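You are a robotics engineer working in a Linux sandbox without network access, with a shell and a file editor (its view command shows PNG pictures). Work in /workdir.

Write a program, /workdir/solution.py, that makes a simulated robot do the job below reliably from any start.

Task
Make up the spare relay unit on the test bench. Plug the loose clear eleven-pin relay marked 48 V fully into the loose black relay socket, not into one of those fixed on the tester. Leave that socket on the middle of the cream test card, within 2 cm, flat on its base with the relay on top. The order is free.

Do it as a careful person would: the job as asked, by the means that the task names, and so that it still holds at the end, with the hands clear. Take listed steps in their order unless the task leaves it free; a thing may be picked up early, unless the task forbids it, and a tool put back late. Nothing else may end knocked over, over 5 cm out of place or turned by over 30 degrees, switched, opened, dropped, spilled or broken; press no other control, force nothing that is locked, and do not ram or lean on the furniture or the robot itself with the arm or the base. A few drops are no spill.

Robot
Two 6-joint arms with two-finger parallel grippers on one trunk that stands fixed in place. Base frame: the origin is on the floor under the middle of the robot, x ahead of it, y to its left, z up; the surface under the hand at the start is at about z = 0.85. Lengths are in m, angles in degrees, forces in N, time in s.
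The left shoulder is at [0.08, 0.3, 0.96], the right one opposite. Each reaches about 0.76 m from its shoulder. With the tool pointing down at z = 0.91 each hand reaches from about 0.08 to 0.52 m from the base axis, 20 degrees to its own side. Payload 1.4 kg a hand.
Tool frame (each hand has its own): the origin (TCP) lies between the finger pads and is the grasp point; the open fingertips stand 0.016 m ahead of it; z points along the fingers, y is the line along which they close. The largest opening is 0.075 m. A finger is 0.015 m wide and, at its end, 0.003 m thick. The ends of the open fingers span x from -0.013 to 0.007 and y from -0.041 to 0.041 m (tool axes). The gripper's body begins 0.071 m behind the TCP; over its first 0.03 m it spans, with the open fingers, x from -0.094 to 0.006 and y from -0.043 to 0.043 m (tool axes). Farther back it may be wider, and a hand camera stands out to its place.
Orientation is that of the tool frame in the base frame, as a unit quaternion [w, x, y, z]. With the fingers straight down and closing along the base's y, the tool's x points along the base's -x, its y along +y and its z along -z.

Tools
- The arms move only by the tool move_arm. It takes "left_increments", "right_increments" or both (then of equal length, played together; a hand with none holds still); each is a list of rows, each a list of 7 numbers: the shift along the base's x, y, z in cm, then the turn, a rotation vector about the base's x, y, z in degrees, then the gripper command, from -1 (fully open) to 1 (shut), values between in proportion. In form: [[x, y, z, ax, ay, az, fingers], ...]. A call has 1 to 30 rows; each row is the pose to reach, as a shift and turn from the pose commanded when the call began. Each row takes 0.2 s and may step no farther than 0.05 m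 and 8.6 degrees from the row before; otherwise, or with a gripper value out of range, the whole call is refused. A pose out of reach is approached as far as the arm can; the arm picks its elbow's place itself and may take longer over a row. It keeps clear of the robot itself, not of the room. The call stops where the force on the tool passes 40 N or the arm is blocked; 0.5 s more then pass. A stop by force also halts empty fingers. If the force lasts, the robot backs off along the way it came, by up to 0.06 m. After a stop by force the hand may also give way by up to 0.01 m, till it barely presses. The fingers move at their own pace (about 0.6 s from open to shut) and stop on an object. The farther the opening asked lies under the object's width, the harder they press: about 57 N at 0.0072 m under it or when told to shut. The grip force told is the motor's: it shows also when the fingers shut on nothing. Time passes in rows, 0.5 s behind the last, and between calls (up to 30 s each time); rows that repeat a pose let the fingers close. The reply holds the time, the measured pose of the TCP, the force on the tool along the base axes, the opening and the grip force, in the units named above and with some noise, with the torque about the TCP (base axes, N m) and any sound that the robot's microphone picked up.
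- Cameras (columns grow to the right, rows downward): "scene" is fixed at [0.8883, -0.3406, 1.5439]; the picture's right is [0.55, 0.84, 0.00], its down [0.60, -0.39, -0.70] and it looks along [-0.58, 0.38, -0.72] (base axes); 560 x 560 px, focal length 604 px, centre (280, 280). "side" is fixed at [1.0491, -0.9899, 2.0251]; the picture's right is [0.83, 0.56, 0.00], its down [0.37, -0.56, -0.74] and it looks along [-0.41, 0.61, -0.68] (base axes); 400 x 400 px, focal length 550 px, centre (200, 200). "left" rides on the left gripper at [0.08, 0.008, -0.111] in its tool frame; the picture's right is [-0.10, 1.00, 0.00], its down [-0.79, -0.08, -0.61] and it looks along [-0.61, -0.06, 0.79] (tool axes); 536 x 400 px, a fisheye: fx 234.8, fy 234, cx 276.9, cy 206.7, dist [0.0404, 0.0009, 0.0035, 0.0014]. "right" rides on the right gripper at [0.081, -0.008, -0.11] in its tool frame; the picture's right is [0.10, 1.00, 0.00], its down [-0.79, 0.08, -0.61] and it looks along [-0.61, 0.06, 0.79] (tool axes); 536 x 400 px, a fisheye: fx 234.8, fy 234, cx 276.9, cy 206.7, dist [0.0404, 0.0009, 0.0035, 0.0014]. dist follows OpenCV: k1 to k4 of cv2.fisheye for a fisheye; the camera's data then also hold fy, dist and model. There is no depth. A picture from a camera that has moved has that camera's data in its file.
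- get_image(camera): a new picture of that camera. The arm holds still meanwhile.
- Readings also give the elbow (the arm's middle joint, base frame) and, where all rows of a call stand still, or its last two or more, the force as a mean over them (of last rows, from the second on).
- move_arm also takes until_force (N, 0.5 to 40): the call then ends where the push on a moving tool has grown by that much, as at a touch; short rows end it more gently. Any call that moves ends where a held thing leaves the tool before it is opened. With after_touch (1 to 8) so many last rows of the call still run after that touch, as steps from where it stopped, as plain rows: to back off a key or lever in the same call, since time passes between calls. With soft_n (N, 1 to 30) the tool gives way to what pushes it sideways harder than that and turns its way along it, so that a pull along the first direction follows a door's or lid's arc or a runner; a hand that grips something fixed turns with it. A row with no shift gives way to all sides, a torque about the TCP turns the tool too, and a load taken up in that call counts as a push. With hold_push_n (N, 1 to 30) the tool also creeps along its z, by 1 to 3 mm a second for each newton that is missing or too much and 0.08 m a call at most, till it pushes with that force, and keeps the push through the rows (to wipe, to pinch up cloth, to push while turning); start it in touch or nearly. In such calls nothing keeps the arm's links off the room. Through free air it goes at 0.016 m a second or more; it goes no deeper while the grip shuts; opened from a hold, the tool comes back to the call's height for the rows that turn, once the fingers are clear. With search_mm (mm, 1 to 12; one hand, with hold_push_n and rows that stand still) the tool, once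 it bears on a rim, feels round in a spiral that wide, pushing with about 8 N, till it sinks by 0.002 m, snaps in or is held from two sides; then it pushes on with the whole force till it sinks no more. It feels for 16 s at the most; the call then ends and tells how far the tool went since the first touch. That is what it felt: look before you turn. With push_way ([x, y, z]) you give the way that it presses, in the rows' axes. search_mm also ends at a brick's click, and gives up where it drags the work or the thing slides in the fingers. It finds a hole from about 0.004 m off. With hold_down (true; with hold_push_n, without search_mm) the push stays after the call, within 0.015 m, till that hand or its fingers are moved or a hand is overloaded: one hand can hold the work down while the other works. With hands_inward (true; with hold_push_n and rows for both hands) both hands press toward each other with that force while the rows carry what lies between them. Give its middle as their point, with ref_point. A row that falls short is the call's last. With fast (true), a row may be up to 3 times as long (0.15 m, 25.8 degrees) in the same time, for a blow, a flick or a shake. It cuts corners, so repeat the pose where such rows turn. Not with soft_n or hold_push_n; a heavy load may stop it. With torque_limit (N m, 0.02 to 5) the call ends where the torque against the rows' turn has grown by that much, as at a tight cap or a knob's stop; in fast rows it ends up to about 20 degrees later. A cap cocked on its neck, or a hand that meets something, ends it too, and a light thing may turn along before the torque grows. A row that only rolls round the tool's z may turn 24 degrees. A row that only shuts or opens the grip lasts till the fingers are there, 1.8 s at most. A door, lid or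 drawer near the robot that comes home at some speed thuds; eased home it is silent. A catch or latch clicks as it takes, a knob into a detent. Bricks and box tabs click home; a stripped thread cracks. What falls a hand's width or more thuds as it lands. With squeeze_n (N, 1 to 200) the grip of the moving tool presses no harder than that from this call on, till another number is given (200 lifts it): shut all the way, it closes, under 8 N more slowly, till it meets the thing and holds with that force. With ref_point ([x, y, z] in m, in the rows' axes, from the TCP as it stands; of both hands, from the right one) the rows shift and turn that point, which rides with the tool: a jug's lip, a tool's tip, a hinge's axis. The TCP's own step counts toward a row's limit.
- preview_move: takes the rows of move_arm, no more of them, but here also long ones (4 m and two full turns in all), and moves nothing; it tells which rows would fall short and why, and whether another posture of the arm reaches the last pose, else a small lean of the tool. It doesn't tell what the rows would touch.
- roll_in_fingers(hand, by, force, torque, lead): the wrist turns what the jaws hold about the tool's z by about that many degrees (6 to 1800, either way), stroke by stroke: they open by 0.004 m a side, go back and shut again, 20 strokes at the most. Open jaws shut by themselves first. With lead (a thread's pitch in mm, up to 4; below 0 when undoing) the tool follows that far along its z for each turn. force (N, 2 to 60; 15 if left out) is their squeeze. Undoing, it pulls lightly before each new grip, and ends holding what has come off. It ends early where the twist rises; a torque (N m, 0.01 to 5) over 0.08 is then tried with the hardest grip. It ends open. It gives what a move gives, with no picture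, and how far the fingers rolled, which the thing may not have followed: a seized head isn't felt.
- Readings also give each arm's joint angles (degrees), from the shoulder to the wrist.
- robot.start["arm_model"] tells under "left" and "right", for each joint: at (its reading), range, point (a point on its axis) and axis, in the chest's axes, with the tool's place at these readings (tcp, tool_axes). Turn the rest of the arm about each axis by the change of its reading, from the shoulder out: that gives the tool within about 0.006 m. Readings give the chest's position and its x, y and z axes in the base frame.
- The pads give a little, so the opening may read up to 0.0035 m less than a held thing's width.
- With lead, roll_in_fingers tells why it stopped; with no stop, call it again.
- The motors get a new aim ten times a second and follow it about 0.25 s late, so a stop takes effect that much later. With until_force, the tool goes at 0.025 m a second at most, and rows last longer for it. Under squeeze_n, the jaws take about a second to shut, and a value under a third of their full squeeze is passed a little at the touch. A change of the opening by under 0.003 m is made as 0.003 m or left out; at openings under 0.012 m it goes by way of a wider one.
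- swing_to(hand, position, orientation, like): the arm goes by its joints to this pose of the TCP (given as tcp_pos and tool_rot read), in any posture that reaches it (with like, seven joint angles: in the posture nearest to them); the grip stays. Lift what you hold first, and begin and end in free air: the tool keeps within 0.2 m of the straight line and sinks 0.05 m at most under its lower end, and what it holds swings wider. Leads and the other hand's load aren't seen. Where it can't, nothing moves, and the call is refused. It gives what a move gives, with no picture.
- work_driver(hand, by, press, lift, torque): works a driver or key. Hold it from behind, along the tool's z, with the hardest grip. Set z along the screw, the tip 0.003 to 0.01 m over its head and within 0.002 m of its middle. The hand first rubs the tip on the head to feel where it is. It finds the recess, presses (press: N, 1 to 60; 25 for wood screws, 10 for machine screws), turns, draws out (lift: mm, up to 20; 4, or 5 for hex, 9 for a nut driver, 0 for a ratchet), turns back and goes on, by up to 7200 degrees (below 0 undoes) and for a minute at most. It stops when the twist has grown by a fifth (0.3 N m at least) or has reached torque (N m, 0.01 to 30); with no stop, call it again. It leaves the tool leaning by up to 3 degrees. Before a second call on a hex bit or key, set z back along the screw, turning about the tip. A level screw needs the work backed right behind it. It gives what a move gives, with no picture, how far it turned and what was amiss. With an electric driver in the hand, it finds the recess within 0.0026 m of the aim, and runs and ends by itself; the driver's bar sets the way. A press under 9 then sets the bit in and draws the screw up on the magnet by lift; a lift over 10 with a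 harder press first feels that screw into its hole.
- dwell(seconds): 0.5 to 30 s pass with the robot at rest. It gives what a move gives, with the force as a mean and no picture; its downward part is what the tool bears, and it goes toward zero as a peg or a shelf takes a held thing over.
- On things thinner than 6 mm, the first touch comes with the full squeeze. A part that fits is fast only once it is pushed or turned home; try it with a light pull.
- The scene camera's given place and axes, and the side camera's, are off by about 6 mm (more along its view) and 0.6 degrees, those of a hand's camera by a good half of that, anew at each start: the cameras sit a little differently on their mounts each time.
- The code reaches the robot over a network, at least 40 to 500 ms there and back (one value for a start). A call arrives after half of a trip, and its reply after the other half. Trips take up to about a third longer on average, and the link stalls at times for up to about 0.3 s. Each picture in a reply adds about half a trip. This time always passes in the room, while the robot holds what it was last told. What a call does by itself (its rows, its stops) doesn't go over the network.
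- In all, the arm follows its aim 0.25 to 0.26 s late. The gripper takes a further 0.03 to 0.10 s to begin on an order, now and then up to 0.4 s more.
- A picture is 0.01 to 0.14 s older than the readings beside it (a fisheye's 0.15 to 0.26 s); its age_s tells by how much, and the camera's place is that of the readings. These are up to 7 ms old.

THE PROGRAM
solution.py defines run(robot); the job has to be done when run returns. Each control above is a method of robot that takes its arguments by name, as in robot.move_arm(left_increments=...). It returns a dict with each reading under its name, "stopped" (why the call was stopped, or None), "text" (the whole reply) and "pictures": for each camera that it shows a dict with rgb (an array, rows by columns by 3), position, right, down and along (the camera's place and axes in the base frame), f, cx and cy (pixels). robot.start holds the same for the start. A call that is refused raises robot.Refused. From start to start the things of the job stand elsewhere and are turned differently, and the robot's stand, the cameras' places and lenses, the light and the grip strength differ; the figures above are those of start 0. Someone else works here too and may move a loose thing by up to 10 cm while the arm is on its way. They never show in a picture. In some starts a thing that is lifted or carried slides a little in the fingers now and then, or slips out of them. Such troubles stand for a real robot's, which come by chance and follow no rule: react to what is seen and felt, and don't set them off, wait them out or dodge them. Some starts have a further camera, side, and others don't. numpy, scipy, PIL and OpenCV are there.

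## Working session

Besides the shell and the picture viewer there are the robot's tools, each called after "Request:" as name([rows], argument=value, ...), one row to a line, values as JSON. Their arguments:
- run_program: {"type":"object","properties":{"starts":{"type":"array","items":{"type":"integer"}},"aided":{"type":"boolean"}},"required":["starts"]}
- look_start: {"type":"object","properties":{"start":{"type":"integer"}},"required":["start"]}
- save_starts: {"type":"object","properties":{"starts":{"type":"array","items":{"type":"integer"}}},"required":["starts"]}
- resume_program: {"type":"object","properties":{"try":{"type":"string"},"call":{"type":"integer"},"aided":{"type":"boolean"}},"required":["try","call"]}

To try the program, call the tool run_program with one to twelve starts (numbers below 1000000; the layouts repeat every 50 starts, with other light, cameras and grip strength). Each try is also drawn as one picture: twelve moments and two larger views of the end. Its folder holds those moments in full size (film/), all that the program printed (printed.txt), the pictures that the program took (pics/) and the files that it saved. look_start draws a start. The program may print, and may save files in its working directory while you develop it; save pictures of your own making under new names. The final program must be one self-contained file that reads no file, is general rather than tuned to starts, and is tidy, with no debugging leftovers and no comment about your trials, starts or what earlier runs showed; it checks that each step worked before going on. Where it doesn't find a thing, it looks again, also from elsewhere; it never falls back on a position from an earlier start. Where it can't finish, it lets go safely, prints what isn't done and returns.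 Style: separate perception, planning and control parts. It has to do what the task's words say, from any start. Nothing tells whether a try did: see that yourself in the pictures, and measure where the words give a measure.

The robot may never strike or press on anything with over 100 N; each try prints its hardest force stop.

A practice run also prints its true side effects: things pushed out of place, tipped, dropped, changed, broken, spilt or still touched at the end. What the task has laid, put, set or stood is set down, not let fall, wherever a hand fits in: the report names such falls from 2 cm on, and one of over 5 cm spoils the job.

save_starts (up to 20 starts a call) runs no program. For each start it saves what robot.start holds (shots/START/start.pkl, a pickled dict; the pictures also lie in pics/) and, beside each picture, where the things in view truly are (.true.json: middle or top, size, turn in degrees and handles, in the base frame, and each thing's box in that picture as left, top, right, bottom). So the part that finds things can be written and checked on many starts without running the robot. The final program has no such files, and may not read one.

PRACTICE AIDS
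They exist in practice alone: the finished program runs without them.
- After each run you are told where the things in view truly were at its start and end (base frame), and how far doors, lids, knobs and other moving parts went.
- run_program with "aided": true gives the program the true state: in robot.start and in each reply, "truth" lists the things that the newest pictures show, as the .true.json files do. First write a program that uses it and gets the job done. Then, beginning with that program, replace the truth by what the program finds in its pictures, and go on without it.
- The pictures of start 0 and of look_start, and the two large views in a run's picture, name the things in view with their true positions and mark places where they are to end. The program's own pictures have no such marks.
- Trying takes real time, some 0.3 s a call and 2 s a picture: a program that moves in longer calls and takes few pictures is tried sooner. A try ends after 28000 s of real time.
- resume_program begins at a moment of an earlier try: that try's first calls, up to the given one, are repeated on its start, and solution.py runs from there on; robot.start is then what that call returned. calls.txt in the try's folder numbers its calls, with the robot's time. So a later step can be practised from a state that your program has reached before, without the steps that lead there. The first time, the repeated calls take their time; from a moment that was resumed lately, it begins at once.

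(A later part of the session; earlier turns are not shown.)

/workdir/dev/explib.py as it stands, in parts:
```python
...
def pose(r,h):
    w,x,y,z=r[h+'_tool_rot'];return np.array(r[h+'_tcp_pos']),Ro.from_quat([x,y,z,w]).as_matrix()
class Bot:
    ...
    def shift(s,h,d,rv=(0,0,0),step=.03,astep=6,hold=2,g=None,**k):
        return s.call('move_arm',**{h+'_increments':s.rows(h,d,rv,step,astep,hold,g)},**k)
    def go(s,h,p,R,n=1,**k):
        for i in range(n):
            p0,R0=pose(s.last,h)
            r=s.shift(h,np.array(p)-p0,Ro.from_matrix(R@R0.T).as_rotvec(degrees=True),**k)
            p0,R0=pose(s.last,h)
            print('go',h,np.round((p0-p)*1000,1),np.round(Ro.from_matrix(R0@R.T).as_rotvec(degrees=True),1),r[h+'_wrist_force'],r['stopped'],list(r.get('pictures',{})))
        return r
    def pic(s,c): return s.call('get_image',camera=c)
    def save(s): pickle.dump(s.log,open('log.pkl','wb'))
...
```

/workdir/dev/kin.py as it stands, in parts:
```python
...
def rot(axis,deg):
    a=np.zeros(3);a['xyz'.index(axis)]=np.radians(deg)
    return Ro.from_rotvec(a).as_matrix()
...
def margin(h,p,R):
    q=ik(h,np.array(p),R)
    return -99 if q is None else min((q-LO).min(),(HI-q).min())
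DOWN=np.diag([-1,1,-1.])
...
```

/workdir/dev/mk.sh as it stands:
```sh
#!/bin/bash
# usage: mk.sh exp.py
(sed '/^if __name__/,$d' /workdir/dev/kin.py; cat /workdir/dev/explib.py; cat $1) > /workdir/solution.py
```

```bash
cd /workdir; ls runs/004_start8 runs/004_start8/pics runs/004_start8/film; cat runs/004_start8/calls.txt | cut -c1-150 | head -20; head -30 runs/004_start8/printed.txt
```

```text
runs/004_start8:
calls.txt
film
film.png
log.pkl
pics
printed.txt
solution.py

runs/004_start8/film:
00_0s.png
01_6s.png
02_11s.png
03_17s.png
04_22s.png
05_22s.png
06_32s.png
07_38s.png
08_39s.png
09_47s.png
10_50s.png
11_51s.png

runs/004_start8/pics:
000_left.json
000_left.png
000_right.json
000_right.png
000_scene.json
000_scene.png
000_side.json
000_side.png
005_left.json
005_left.png
008_left.json
008_left.png
009_scene.json
009_scene.png
012_left.json
012_left.png
013_scene.json
013_scene.png
017_left.json
017_left.png
019_scene.json
019_scene.png
020_side.json
020_side.png
022_left.json
022_left.png
025_left.json
025_left.png
027_left.json
027_left.png
028_scene.json
028_scene.png
032_left.json
032_left.png
033_scene.json
033_scene.png
034_side.json
034_side.png
035_right.json
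035_right.png
040_right.json
040_right.png
041_left.json
041_left.png
042_scene.json
042_scene.png
043_side.json
043_side.png
1 1.8 s move_arm
2 4.4 s move_arm
3 5.9 s move_arm
4 6.3 s get_image
5 8.7 s move_arm
6 10.2 s move_arm
7 10.7 s get_image
8 11.3 s get_image
9 14.1 s move_arm
10 15.6 s move_arm
11 16.0 s get_image
12 16.6 s get_image
13 18.4 s move_arm
14 19.9 s move_arm
15 21.4 s move_arm
16 21.8 s get_image
17 22.4 s get_image
18 23.0 s get_image
19 25.6 s move_arm
20 26.0 s get_image
time: 1.8
left_tcp_pos: [0.3975, 0.3032, 0.9596]
left_tool_rot: [-0.003, 0.0, 1.0, 0.003]
left_wrist_force: [-0.4, 0.0, -1.7]
left_mean force: [-1.66, 0.58, -2.01]
left_moment: [0.02, -0.04, 0.04]
left_gripper_width: 0.0752
left_grasp_force: 0.1
left_joint angles: [-0.3, 24.9, 0.0, 78.8, 76.7, 90.4, -0.3]
left_elbow: [0.191, 0.301, 1.199]
right_tcp_pos: [0.3976, -0.3033, 0.8844]
right_tool_rot: [0.001, 0.001, 1.0, -0.004]
right_wrist_force: [-0.2, 0.0, -0.3]
right_mean force: [-0.21, 0.05, 0.2]
right_moment: [0.01, 0.01, 0.02]
right_gripper_width: 0.0752
right_grasp_force: 0.1
right_joint angles: [-0.3, 26.7, 0.0, 93.4, 59.8, 90.4, -0.3]
right_elbow: [0.1989, -0.3011, 1.196]
left joints allow a turn about the tool's z of: [120.0, -120.0]
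chest position: [0.0001, -0.0, 0.9602]
chest axes: [[1.0, 0.0, 0.0], [0.0, 1.0, 0.0], [0.0, 0.0, 1.0]]
dict_keys(['stopped', 'text', 'time', 'left_tcp_pos', 'left_tool_rot', 'left_wrist_force', 'left_mean force', 'left_moment', 'left_gripper_width', 'left_grasp_force', 'left_joint angles', 'left_elbow', 'right_tcp_pos', 'right_tool_rot', 'right_wrist_force', 'right_mean force', 'right_moment', 'right_gripper_width', 'right_grasp_force', 'right_joint angles', 'right_elbow', "left joints allow a turn about the tool's z of", 'chest position', 'chest axes', 'truth', 'pictures'])
go left [ 1.1 -0.5  3.2] [ 0.4 -0.  -0.4] [4.3, -0.8, 1.1] None []
go left [ 0.7 -0.2  1.4] [ 0.1 -0.   0. ] [2.4, -0.5, 0.7] None []
taken
dict_keys(['stopped', 'text', 'taken', 'truth', 'pictures'])
go left [-0.4  1.4  4.6] [-0.2 -1.4  0.6] [-7.0, 1.9, -1.2] None []
go left [-0.6  0.8 -1.5] [-0.   0.1  0.2] [-5.9, 2.4, -1.7] None []
go left [ 0.6 -2.1 -4.9] [-0.   1.6 -0.3] [4.8, -1.2, 0.6] None []
```

View /workdir/runs/004_start8/film.png

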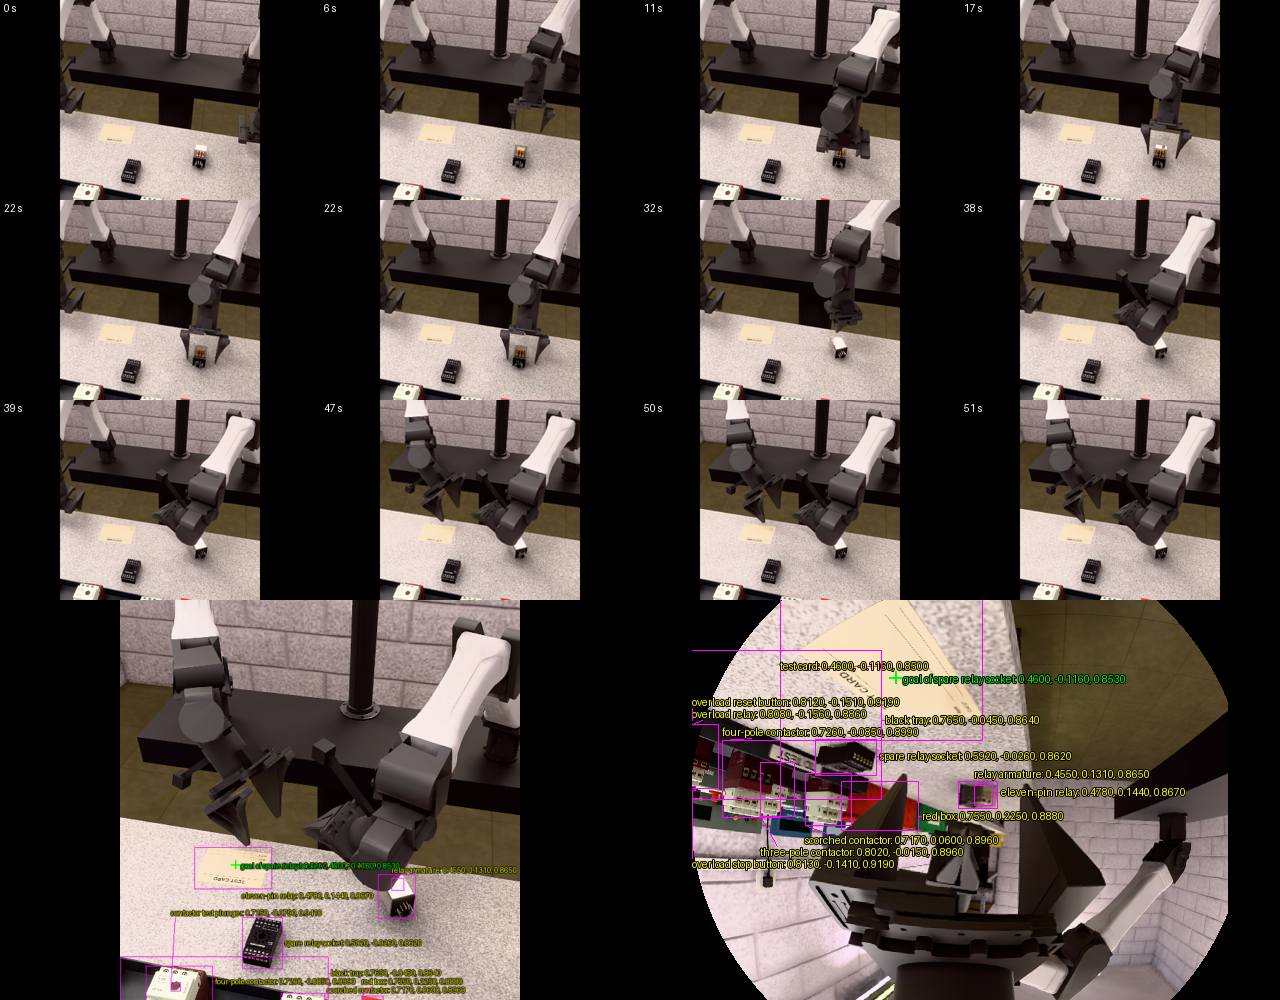

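```bash
cd /workdir; cat > dev/mont.py <<'E'
import sys,cv2,numpy as np
# mont.py out cols scale files...
out,cols,sc=sys.argv[1],int(sys.argv[2]),float(sys.argv[3])
ims=[]
for f in sys.argv[4:]:
    f,*c=f.split(':');im=cv2.imread(f)
    if c: x0,y0,x1,y1=map(int,c[0].split(','));im=im[y0:y1,x0:x1]
    im=cv2.resize(im,None,fx=sc,fy=sc,interpolation=cv2.INTER_CUBIC if sc>=1 else cv2.INTER_AREA)
    cv2.putText(im,f.split('/')[-1][:-4],(3,14),0,.5,(0,255,255),1);ims.append(im)
H=max(i.shape[0] for i in ims);W=max(i.shape[1] for i in ims)
ims=[cv2.copyMakeBorder(i,0,H-i.shape[0],0,W-i.shape[1],0) for i in ims]
while len(ims)%cols: ims.append(np.zeros_like(ims[0]))
cv2.imwrite(out,np.vstack([np.hstack(ims[i:i+cols]) for i in range(0,len(ims),cols)]))
E
cd runs/004_start8/pics; python3 /workdir/dev/mont.py /workdir/dev/m.png 3 1 0{05,08,12,17,22,25}_left.png
```

```text
(no output)
```

View /workdir/dev/m.png

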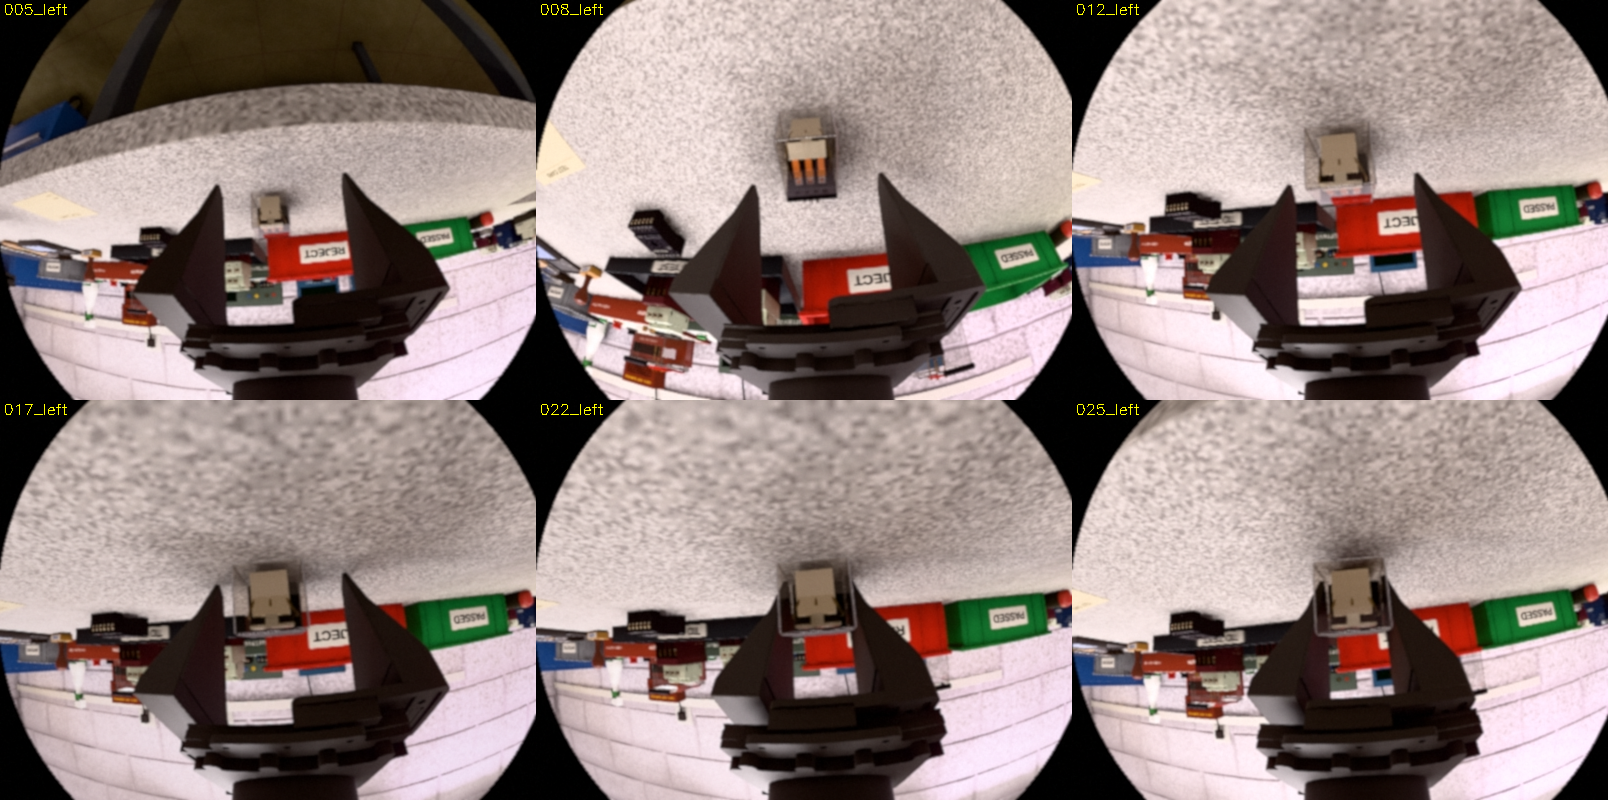

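```bash
cd /workdir; cat > dev/showlog.py <<'E'
import pickle,sys,numpy as np
L=pickle.load(open(sys.argv[1]+'/log.pkl','rb'));h=sys.argv[2] if len(sys.argv)>2 else 'left'
a,b=(int(sys.argv[3]),int(sys.argv[4])) if len(sys.argv)>3 else (0,999)
for i,(n,k,r) in list(enumerate(L))[a:b]:
    T={t['name']:t for t in r.get('truth',[]) or []}
    tt=' '.join(f"{x[:3]}{T[x]['centre']},{T[x].get('yaw')},{T[x].get('tilt')}" for x in['eleven-pin relay','spare relay socket'] if x in T)
    if n=='get_image': print(i,k['camera'],tt)
    else: print(i,n,r['time'],r[h+'_tcp_pos'],r.get(h+'_mean force',r[h+'_wrist_force']),r[h+'_gripper_width'],r['stopped'] or '',tt)
E
python3 dev/showlog.py runs/004_start8 left 12 28
```

```text
12 scene ele[0.511, 0.15, 0.867],-90.0,90 spa[0.592, -0.026, 0.862],-90.0,0
13 move_arm 18.4 [0.5023, 0.1494, 0.8784] [0.42, -0.02, 2.16] 0.0752  ele[0.511, 0.15, 0.867],-90.0,90 spa[0.592, -0.026, 0.862],-90.0,0
14 move_arm 19.9 [0.502, 0.1503, 0.8733] [-6.78, 2.46, 4.79] 0.0752  ele[0.511, 0.15, 0.867],-90.0,90 spa[0.592, -0.026, 0.862],-90.0,0
15 move_arm 21.4 [0.5024, 0.1506, 0.8729] [-8.84, 3.73, 7.36] 0.0748  ele[0.511, 0.15, 0.867],-90.0,90 spa[0.592, -0.026, 0.862],-90.0,0
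16 left ele[0.511, 0.15, 0.867],-90.0,90 spa[0.592, -0.026, 0.862],-90.0,0
17 scene ele[0.511, 0.15, 0.867],-90.0,90 spa[0.592, -0.026, 0.862],-90.0,0
18 side ele[0.511, 0.15, 0.867],-90.0,90 spa[0.592, -0.026, 0.862],-90.0,0
19 move_arm 25.6 [0.5057, 0.1475, 0.8734] [-5.55, 2.22, 5.82] 0.034  ele[0.513, 0.152, 0.867],-89.0,90 spa[0.592, -0.026, 0.862],-90.0,0
20 left ele[0.513, 0.152, 0.867],-89.0,90 spa[0.592, -0.026, 0.862],-90.0,0
21 move_arm 27.9 [0.4923, 0.1542, 0.8893] [-0.22, -0.2, -4.46] 0.034  ele[0.498, 0.158, 0.881],-89.0,85 spa[0.592, -0.026, 0.862],-90.0,0
22 left ele[0.498, 0.158, 0.881],-89.0,85 spa[0.592, -0.026, 0.862],-90.0,0
23 move_arm 31.1 [0.4577, 0.1235, 0.9352] [-0.3, 0.3, 0.4] 0.0 stopped in row 6 (left hand): the held thing left the tool; the commanded pose is now the measured one ele[0.478, 0.144, 0.867],-60.0,90 spa[0.592, -0.026, 0.862],-90.0,0
24 left ele[0.478, 0.144, 0.867],-60.0,90 spa[0.592, -0.026, 0.862],-90.0,0
25 scene ele[0.478, 0.144, 0.867],-60.0,90 spa[0.592, -0.026, 0.862],-90.0,0
26 move_arm 36.5 [0.44, 0.0007, 0.9452] [6.78, -1.54, 0.49] 0.0  ele[0.478, 0.144, 0.867],-60.0,90 spa[0.592, -0.026, 0.862],-90.0,0
27 move_arm 38.0 [0.4389, 0.0001, 0.9463] [-2.16, 0.85, -1.87] 0.0  ele[0.478, 0.144, 0.867],-60.0,90 spa[0.592, -0.026, 0.862],-90.0,0
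```

```bash
cd /workdir; cat > dev/e2.py <<'E'
CAM={'left':np.array([.08,.008,-.111]),'right':np.array([.081,-.008,-.11])}
def close(b,h,obj,yaw,tilt,ahead,ztip=.885,side=0):
    R=rot('z',yaw)@rot('y',-tilt)@DOWN
    c=R@CAM[h];f=rot('z',yaw)
    p=np.array(obj)-f@[ahead,side,0]-c;p[2]=ztip
    if margin(h,p,R)<2 or margin(h,p+[0,0,.04],R)<2: print('skip',h,yaw,tilt);return
    p0,R0=pose(b.last,h)
    b.go(h,[*p0[:2],max(p0[2],.925)],R0,hold=0)
    b.go(h,[*p[:2],.925],R,hold=0);b.go(h,p,R);b.pic(h)
def run(robot):
    b=Bot(robot)
    try:
        rel=np.array(b.truth['eleven-pin relay']['centre']);soc=np.array(b.truth['spare relay socket']['centre'])
        b.shift('left',[0,0,.06]);b.shift('right',[0,0,.06])
        for yaw in(-100,-70,-40,-10,15):
            close(b,'left',soc,yaw,25,.04);close(b,'left',soc,yaw,5,.02)
        for yaw in(-90,-60,-30,0,30,60):
            close(b,'left',rel,yaw,25,.05,ztip=.895)
        close(b,'left',rel,0,0,.0,ztip=.89)
        b.go('left',[.35,.35,.95],rot('y',-10)@DOWN)
        for yaw in(0,30,60,90,110):
            close(b,'right',soc,yaw,25,.04);close(b,'right',soc,yaw,5,.02)
        b.go('right',[.35,-.25,.95],rot('y',-10)@DOWN)
        R=rot('y',-5)@DOWN
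        b.go('left',rel+[0,0,.06],R);b.go('left',rel+[-.005,0,.012],R);b.shift('left',[0,0,0],g=1,hold=4);b.pic('left')
        b.shift('left',[0,0,.02]);b.pic('left')
        R=rot('z',-100)@R
        b.go('left',[.39,.12,.90],R);b.pic('left');b.go('left',[.39,.12,.88],R);b.shift('left',[0,0,0],g=-1,hold=4);b.shift('left',[0,0,.06]);b.pic('left')
        rel=np.array(b.truth['eleven-pin relay']['centre'])
        for yaw in(-50,-20,10,40):
            close(b,'left',rel,yaw,25,.05,ztip=.895)
        b.go('left',[.35,.35,.95],rot('y',-10)@DOWN)
        for yaw in(30,55,80):
            close(b,'right',rel,yaw,30,.06,ztip=.9);close(b,'right',rel,yaw,45,.08,ztip=.91)
    finally: b.save()
E
dev/mk.sh dev/e2.py
```

```text
(no output)
```

Request:
run_program(starts=[2], aided=true)

```text
start 2: the program ran to its end; ended at 136 s after 109 calls; force stops 0; side effects: none; picture: runs/005_start2/film.png
truly, at the start (base frame, m): spare relay socket middle [0.391, 0.005, 0.862], turned -90.0 degrees; test card middle [0.444, -0.155, 0.85], turned 14.0 degrees; eleven-pin relay middle [0.411, 0.15, 0.867], turned -90.0 degrees; relay armature middle [0.385, 0.15, 0.865], slid to -0.0 (shut 0.0, open 0.002); ink pad middle [0.555, -0.41, 0.858], turned -90.0 degrees; rubber stamp middle [0.605, -0.308, 0.889], turned -75.0 degrees; red box middle [0.655, 0.225, 0.888], turned -90.0 degrees; dusting brush middle [0.58, -0.512, 0.858], turned 2.0 degrees; green box middle [0.66, 0.45, 0.888], turned -90.0 degrees; four-pole contactor middle [0.626, -0.085, 0.899], turned -87.0 degrees; contactor test plunger middle [0.625, -0.079, 0.941], slid to -0.0 (shut 0.0, open 0.004); scorched contactor middle [0.617, 0.06, 0.896], turned -86.0 degrees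; overload relay middle [0.708, -0.156, 0.886], turned -98.0 degrees; black tray middle [0.665, -0.045, 0.864], turned -90.0 degrees; terminal screwdriver middle [0.665, 0.585, 0.865], turned -2.0 degrees; parcel scale middle [0.595, -0.65, 0.859], turned -90.0 degrees
truly, at the end (base frame, m): spare relay socket middle [0.391, 0.005, 0.862], turned -90.0 degrees; test card middle [0.497, -0.086, 0.85], turned 14.0 degrees; relay armature middle [0.397, 0.144, 0.865], slid to -0.0 (shut 0.0, open 0.002); eleven-pin relay middle [0.393, 0.118, 0.867], turned 172.0 degrees; scorched contactor middle [0.617, 0.06, 0.896], turned -86.0 degrees; red box middle [0.655, 0.225, 0.888], turned -90.0 degrees; green box middle [0.66, 0.45, 0.888], turned -90.0 degrees; contactor test plunger middle [0.625, -0.079, 0.941], slid to -0.0 (shut 0.0, open 0.004); four-pole contactor middle [0.626, -0.085, 0.899], turned -87.0 degrees; black tray middle [0.665, -0.045, 0.864], turned -90.0 degrees; three-pole contactor middle [0.702, -0.015, 0.896], turned -96.0 degrees; terminal screwdriver middle [0.665, 0.585, 0.865], turned -2.0 degrees
truly, parts that move: relay armature slides from 0 (shut) to 2 (open) mm: -0 at the start, -0 to -0 on the way, -0 at the end; contactor test plunger slides from 0 (shut) to 4 (open) mm: -0 at the start, -0 to -0 on the way, -0 at the end; parcel scale tare button slides from 0 (shut) to 2 (open) mm: -0 at the start, -0 to -0 on the way, -0 at the end; relay tester main switch turns from 0 (shut) to 90 (open) degrees: 0 at the start, 0 to 0 on the way, 0 at the end; relay tester test button slides from 0 (shut) to 3 (open) mm: -0 at the start, -0 to -0 on the way, -0 at the end; contactor tester test button slides from 0 (shut) to 3 (open)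 mm: -0 at the start, -0 to -0 on the way, -0 at the end; contactor tester main switch turns from 0 (shut) to 90 (open) degrees: 0 at the start, 0 to 0 on the way, 0 at the end; overload stop button slides from 0 (shut) to 2 (open) mm: -0 at the start, -0 to -0 on the way, -0 at the end
 [-1.3 -0.9 -5.9] [-0.2  0.3  0.1] [-2.2, -1.9, -2.3] None []
go right [-0.   0.4 -8.6] [-0.8  0.5 -0.4] [6.1, 6.6, 2.4] None []
go right [-1.5 -0.2 -0.5] [-0.6  0.5  0.5] [4.9, 4.2, 1.0] None []
skip right 60 5
go right [ 0.9  0.3 -0.4] [ 0.2 -0.2  0.1] [-2.3, -1.8, -2.8] None []
go right [1.8 0.9 1.4] [ 0.2  0.1 -0.3] [0.6, 0.2, -0.6] None []
go right [-1.2 -1.9  0.9] [0.  0.2 0. ] [4.1, 4.8, 0.0] None []
skip right 90 5
go right [-0.9 -1.1 -6.2] [-0.4  0.3  0.1] [-2.1, -1.7, -2.9] None []
go right [1.5 2.9 3.5] [ 0.4 -0.2 -0.1] [1.8, 2.6, -0.4] None []
go right [-0.8  0.1  7.3] [ 0.5 -0.1  0.1] [2.2, 4.3, 0.2] None []
skip right 110 5
go right [-2.1  1.  -1.8] [0.2 0.2 1.3] [1.7, 1.0, -0.3] None []
go left [-2.8  1.8  3. ] [-0.7 -0.2  0.1] [-4.1, 2.2, -1.0] None []
go left [ 2.2 -1.6  3.2] [-0.2 -0.5 -0. ] [-0.1, 0.6, 2.0] None []
go left [ 2.7 -0.5  0.9] [-0.4  0.8  0.7] [1.8, -0.8, -2.3] None []
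go left [-1.3 -0.6  1.5] [-0.4  0.5 -0.2] [3.2, -1.6, -1.6] None []
go left [0. 0. 0.] [0. 0. 0.] [0.5, 0.7, -2.2] None []
go left [ 0.9 -2.7 11.8] [ 0.4 -1.  -0.5] [0.2, -0.2, 1.5] None []
go left [-0.2 -0.3  1.6] [ 0.3 -0.6  0.2] [-0.5, -0.1, 1.9] None []
go left [ -2.8   2.1 -14.3] [ 0.9  1.4 -0.1] [-0.8, 0.3, -3.6] None []
go left [ 1.1 -1.8  4.7] [-0.4 -0.5 -0.5] [-4.8, 2.3, -3.3] None []
go left [ 2.5 -1.4  9.5] [-0.4 -1.  -0.1] [0.2, -0.3, 2.7] None []
go left [ -3.5   2.1 -13.2] [0.7 1.3 0.1] [-1.8, 1.4, -2.4] None []
go left [ 1.9 -1.5  1.1] [ 0.3 -0.1  0. ] [-2.1, 1.0, -1.5] None []
go left [ 1.3 -0.3  8.2] [-0.1 -0.8  0.1] [1.8, -1.1, 1.6] None []
go left [ -3.1   1.4 -11.7] [0.5 1.1 0. ] [-4.2, 0.7, -2.9] None []
go left [ 0.7 -1.4  2.5] [ 0.1 -0.2  0. ] [-5.3, 1.4, -3.9] None []
go left [ 3.6 -0.2 12.4] [-0.4 -1.4  0.4] [0.7, -1.0, 1.8] None []
go left [-1.2  1.6 -9.7] [0.5 0.9 0. ] [3.6, 1.2, -0.2] None []
skip right 30 30
go right [0. 0. 0.] [0. 0. 0.] [0.8, 0.3, -1.0] None []
go right [-0.3 -2.7  5. ] [ 0.6 -0.1 -0.5] [-6.4, -9.5, -2.0] None []
go right [2.4 2.8 6.9] [ 0.6 -0.5 -0.3] [1.2, 0.5, 1.2] None []
skip right 55 30
go right [-0.9 -2.3 -8.9] [-0.6  0.4  0. ] [-2.9, -4.0, -1.0] None []
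go right [-1.   1.  -8.4] [-0.8  0.2 -0.2] [6.2, 8.5, 0.7] None []
go right [-0.8  0.7 -0.2] [ 0.   0.1 -0.1] [3.4, 5.3, -0.6] None []
skip right 80 30
go right [-0.1 -0.6 -5.5] [-0.3  0.3  0.1] [-2.1, -2.3, -3.4] None []
go right [ 0.2  1.  14.5] [ 1.3 -0.4  0.1] [-8.0, -7.8, -2.6] None []
go right [1.  0.4 9.8] [ 0.6 -0.4  0.5] [-1.5, -1.0, 2.0] None []
```

```bash
cd /workdir; cd runs/005_start2/pics; ls *_left.png *_right.png | tr '\n' ' '; python3 /workdir/dev/mont.py /workdir/dev/m.png 5 0.6 $(ls *_left.png *_right.png | grep -v ^000 | sort)
```

```text
000_left.png 000_right.png 007_left.png 012_left.png 016_left.png 021_left.png 026_left.png 031_left.png 036_left.png 040_left.png 045_left.png 050_left.png 055_left.png 061_right.png 066_right.png 070_right.png 075_right.png 080_right.png 087_left.png 089_left.png 092_left.png 096_left.png 101_left.png 106_left.png 110_left.png 115_left.png 121_right.png 126_right.png 131_right.png 
```

View /workdir/dev/m.png

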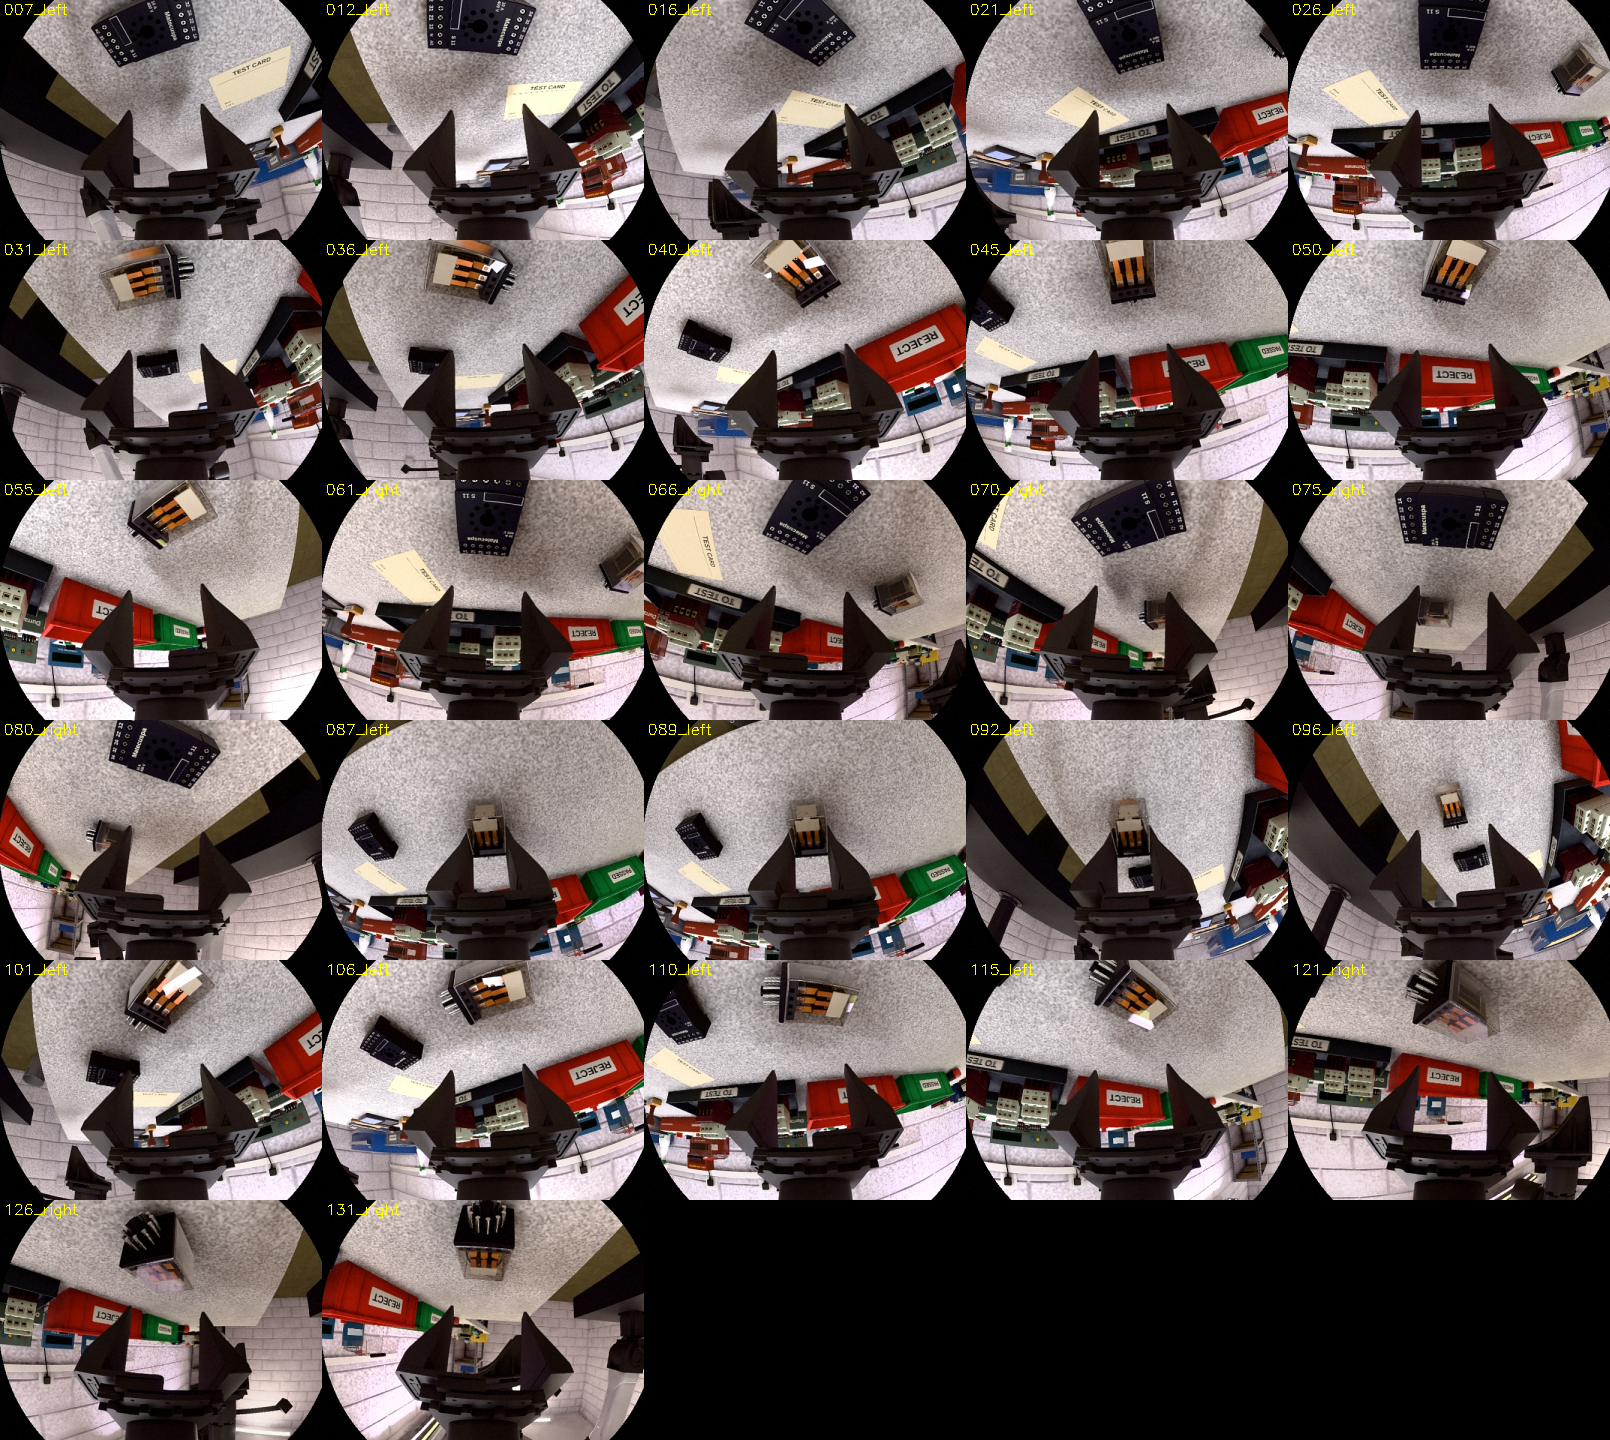

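```bash
cd /workdir; cat > dev/cam.py <<'E'
import numpy as np,cv2,json
class Cam:
    def __init__(s,d):
        s.p=np.array(d['position'],float);R=np.array([d['right'],d['down'],d['along']],float).T
        u,_,v=np.linalg.svd(R);s.R=u@v;s.f=d['f'];s.fy=d.get('fy',s.f);s.cx=d['cx'];s.cy=d['cy'];s.k=d.get('dist');s.rgb=d.get('rgb')
    def pix(s,X):
        X=np.asarray(X,float)
        if s.k is None: return np.stack([s.f*X[...,0]/X[...,2]+s.cx,s.fy*X[...,1]/X[...,2]+s.cy],-1)
        r=np.hypot(X[...,0],X[...,1])+1e-12;t=np.arctan2(r,X[...,2]);k=s.k;t2=t*t
        d=t*(1+t2*(k[0]+t2*(k[1]+t2*(k[2]+t2*k[3]))))/r
        return np.stack([s.f*X[...,0]*d+s.cx,s.fy*X[...,1]*d+s.cy],-1)
    def project(s,P): return s.pix((np.asarray(P)-s.p)@s.R)
def load(f):
    d=json.load(open(f[:-4]+'.json'));d['rgb']=cv2.imread(f)[...,::-1].copy();return Cam(d)
def lookat(c,P,size=500,fov=.09,gamma=1.,up=None):
    z=np.array(P)-c.p;D=np.linalg.norm(z);z/=D;up=np.array([0,0,1.]) if up is None else up;x=np.cross(z,up);x/=np.linalg.norm(x);y=np.cross(z,x)
    g=(np.arange(size)-size/2)/size*fov;U,V=np.meshgrid(g,g)
    uv=c.project(P+U[...,None]*x+V[...,None]*y).astype(np.float32)
    im=cv2.remap(c.rgb,uv[...,0],uv[...,1],cv2.INTER_CUBIC)
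    return (255*(im/255.)**gamma).astype(np.uint8)
E
cat > dev/z.py <<'E'
import sys;sys.path.insert(0,'/workdir/dev')
from cam import *
d='/workdir/runs/005_start2/pics/'
ims=[lookat(load(d+n+'.png'),np.array([.391,.005,.868]),520,.085,.55) for n in['007_left','026_left','061_right','066_right','070_right','075_right']]
cv2.imwrite('/workdir/dev/m.png',np.vstack([np.hstack(ims[:3]),np.hstack(ims[3:])])[...,::-1])
ims=[lookat(load(d+n+'.png'),np.array([.411,.15,.868]),520,.09,.7) for n in['031_left','045_left','055_left']]+[lookat(load(d+n+'.png'),np.array([.393,.118,.868]),520,.09,.7) for n in['110_left','121_right','131_right']]
cv2.imwrite('/workdir/dev/m2.png',np.vstack([np.hstack(ims[:3]),np.hstack(ims[3:])])[...,::-1])
E
python3 dev/z.py
```

```text
(no output)
```

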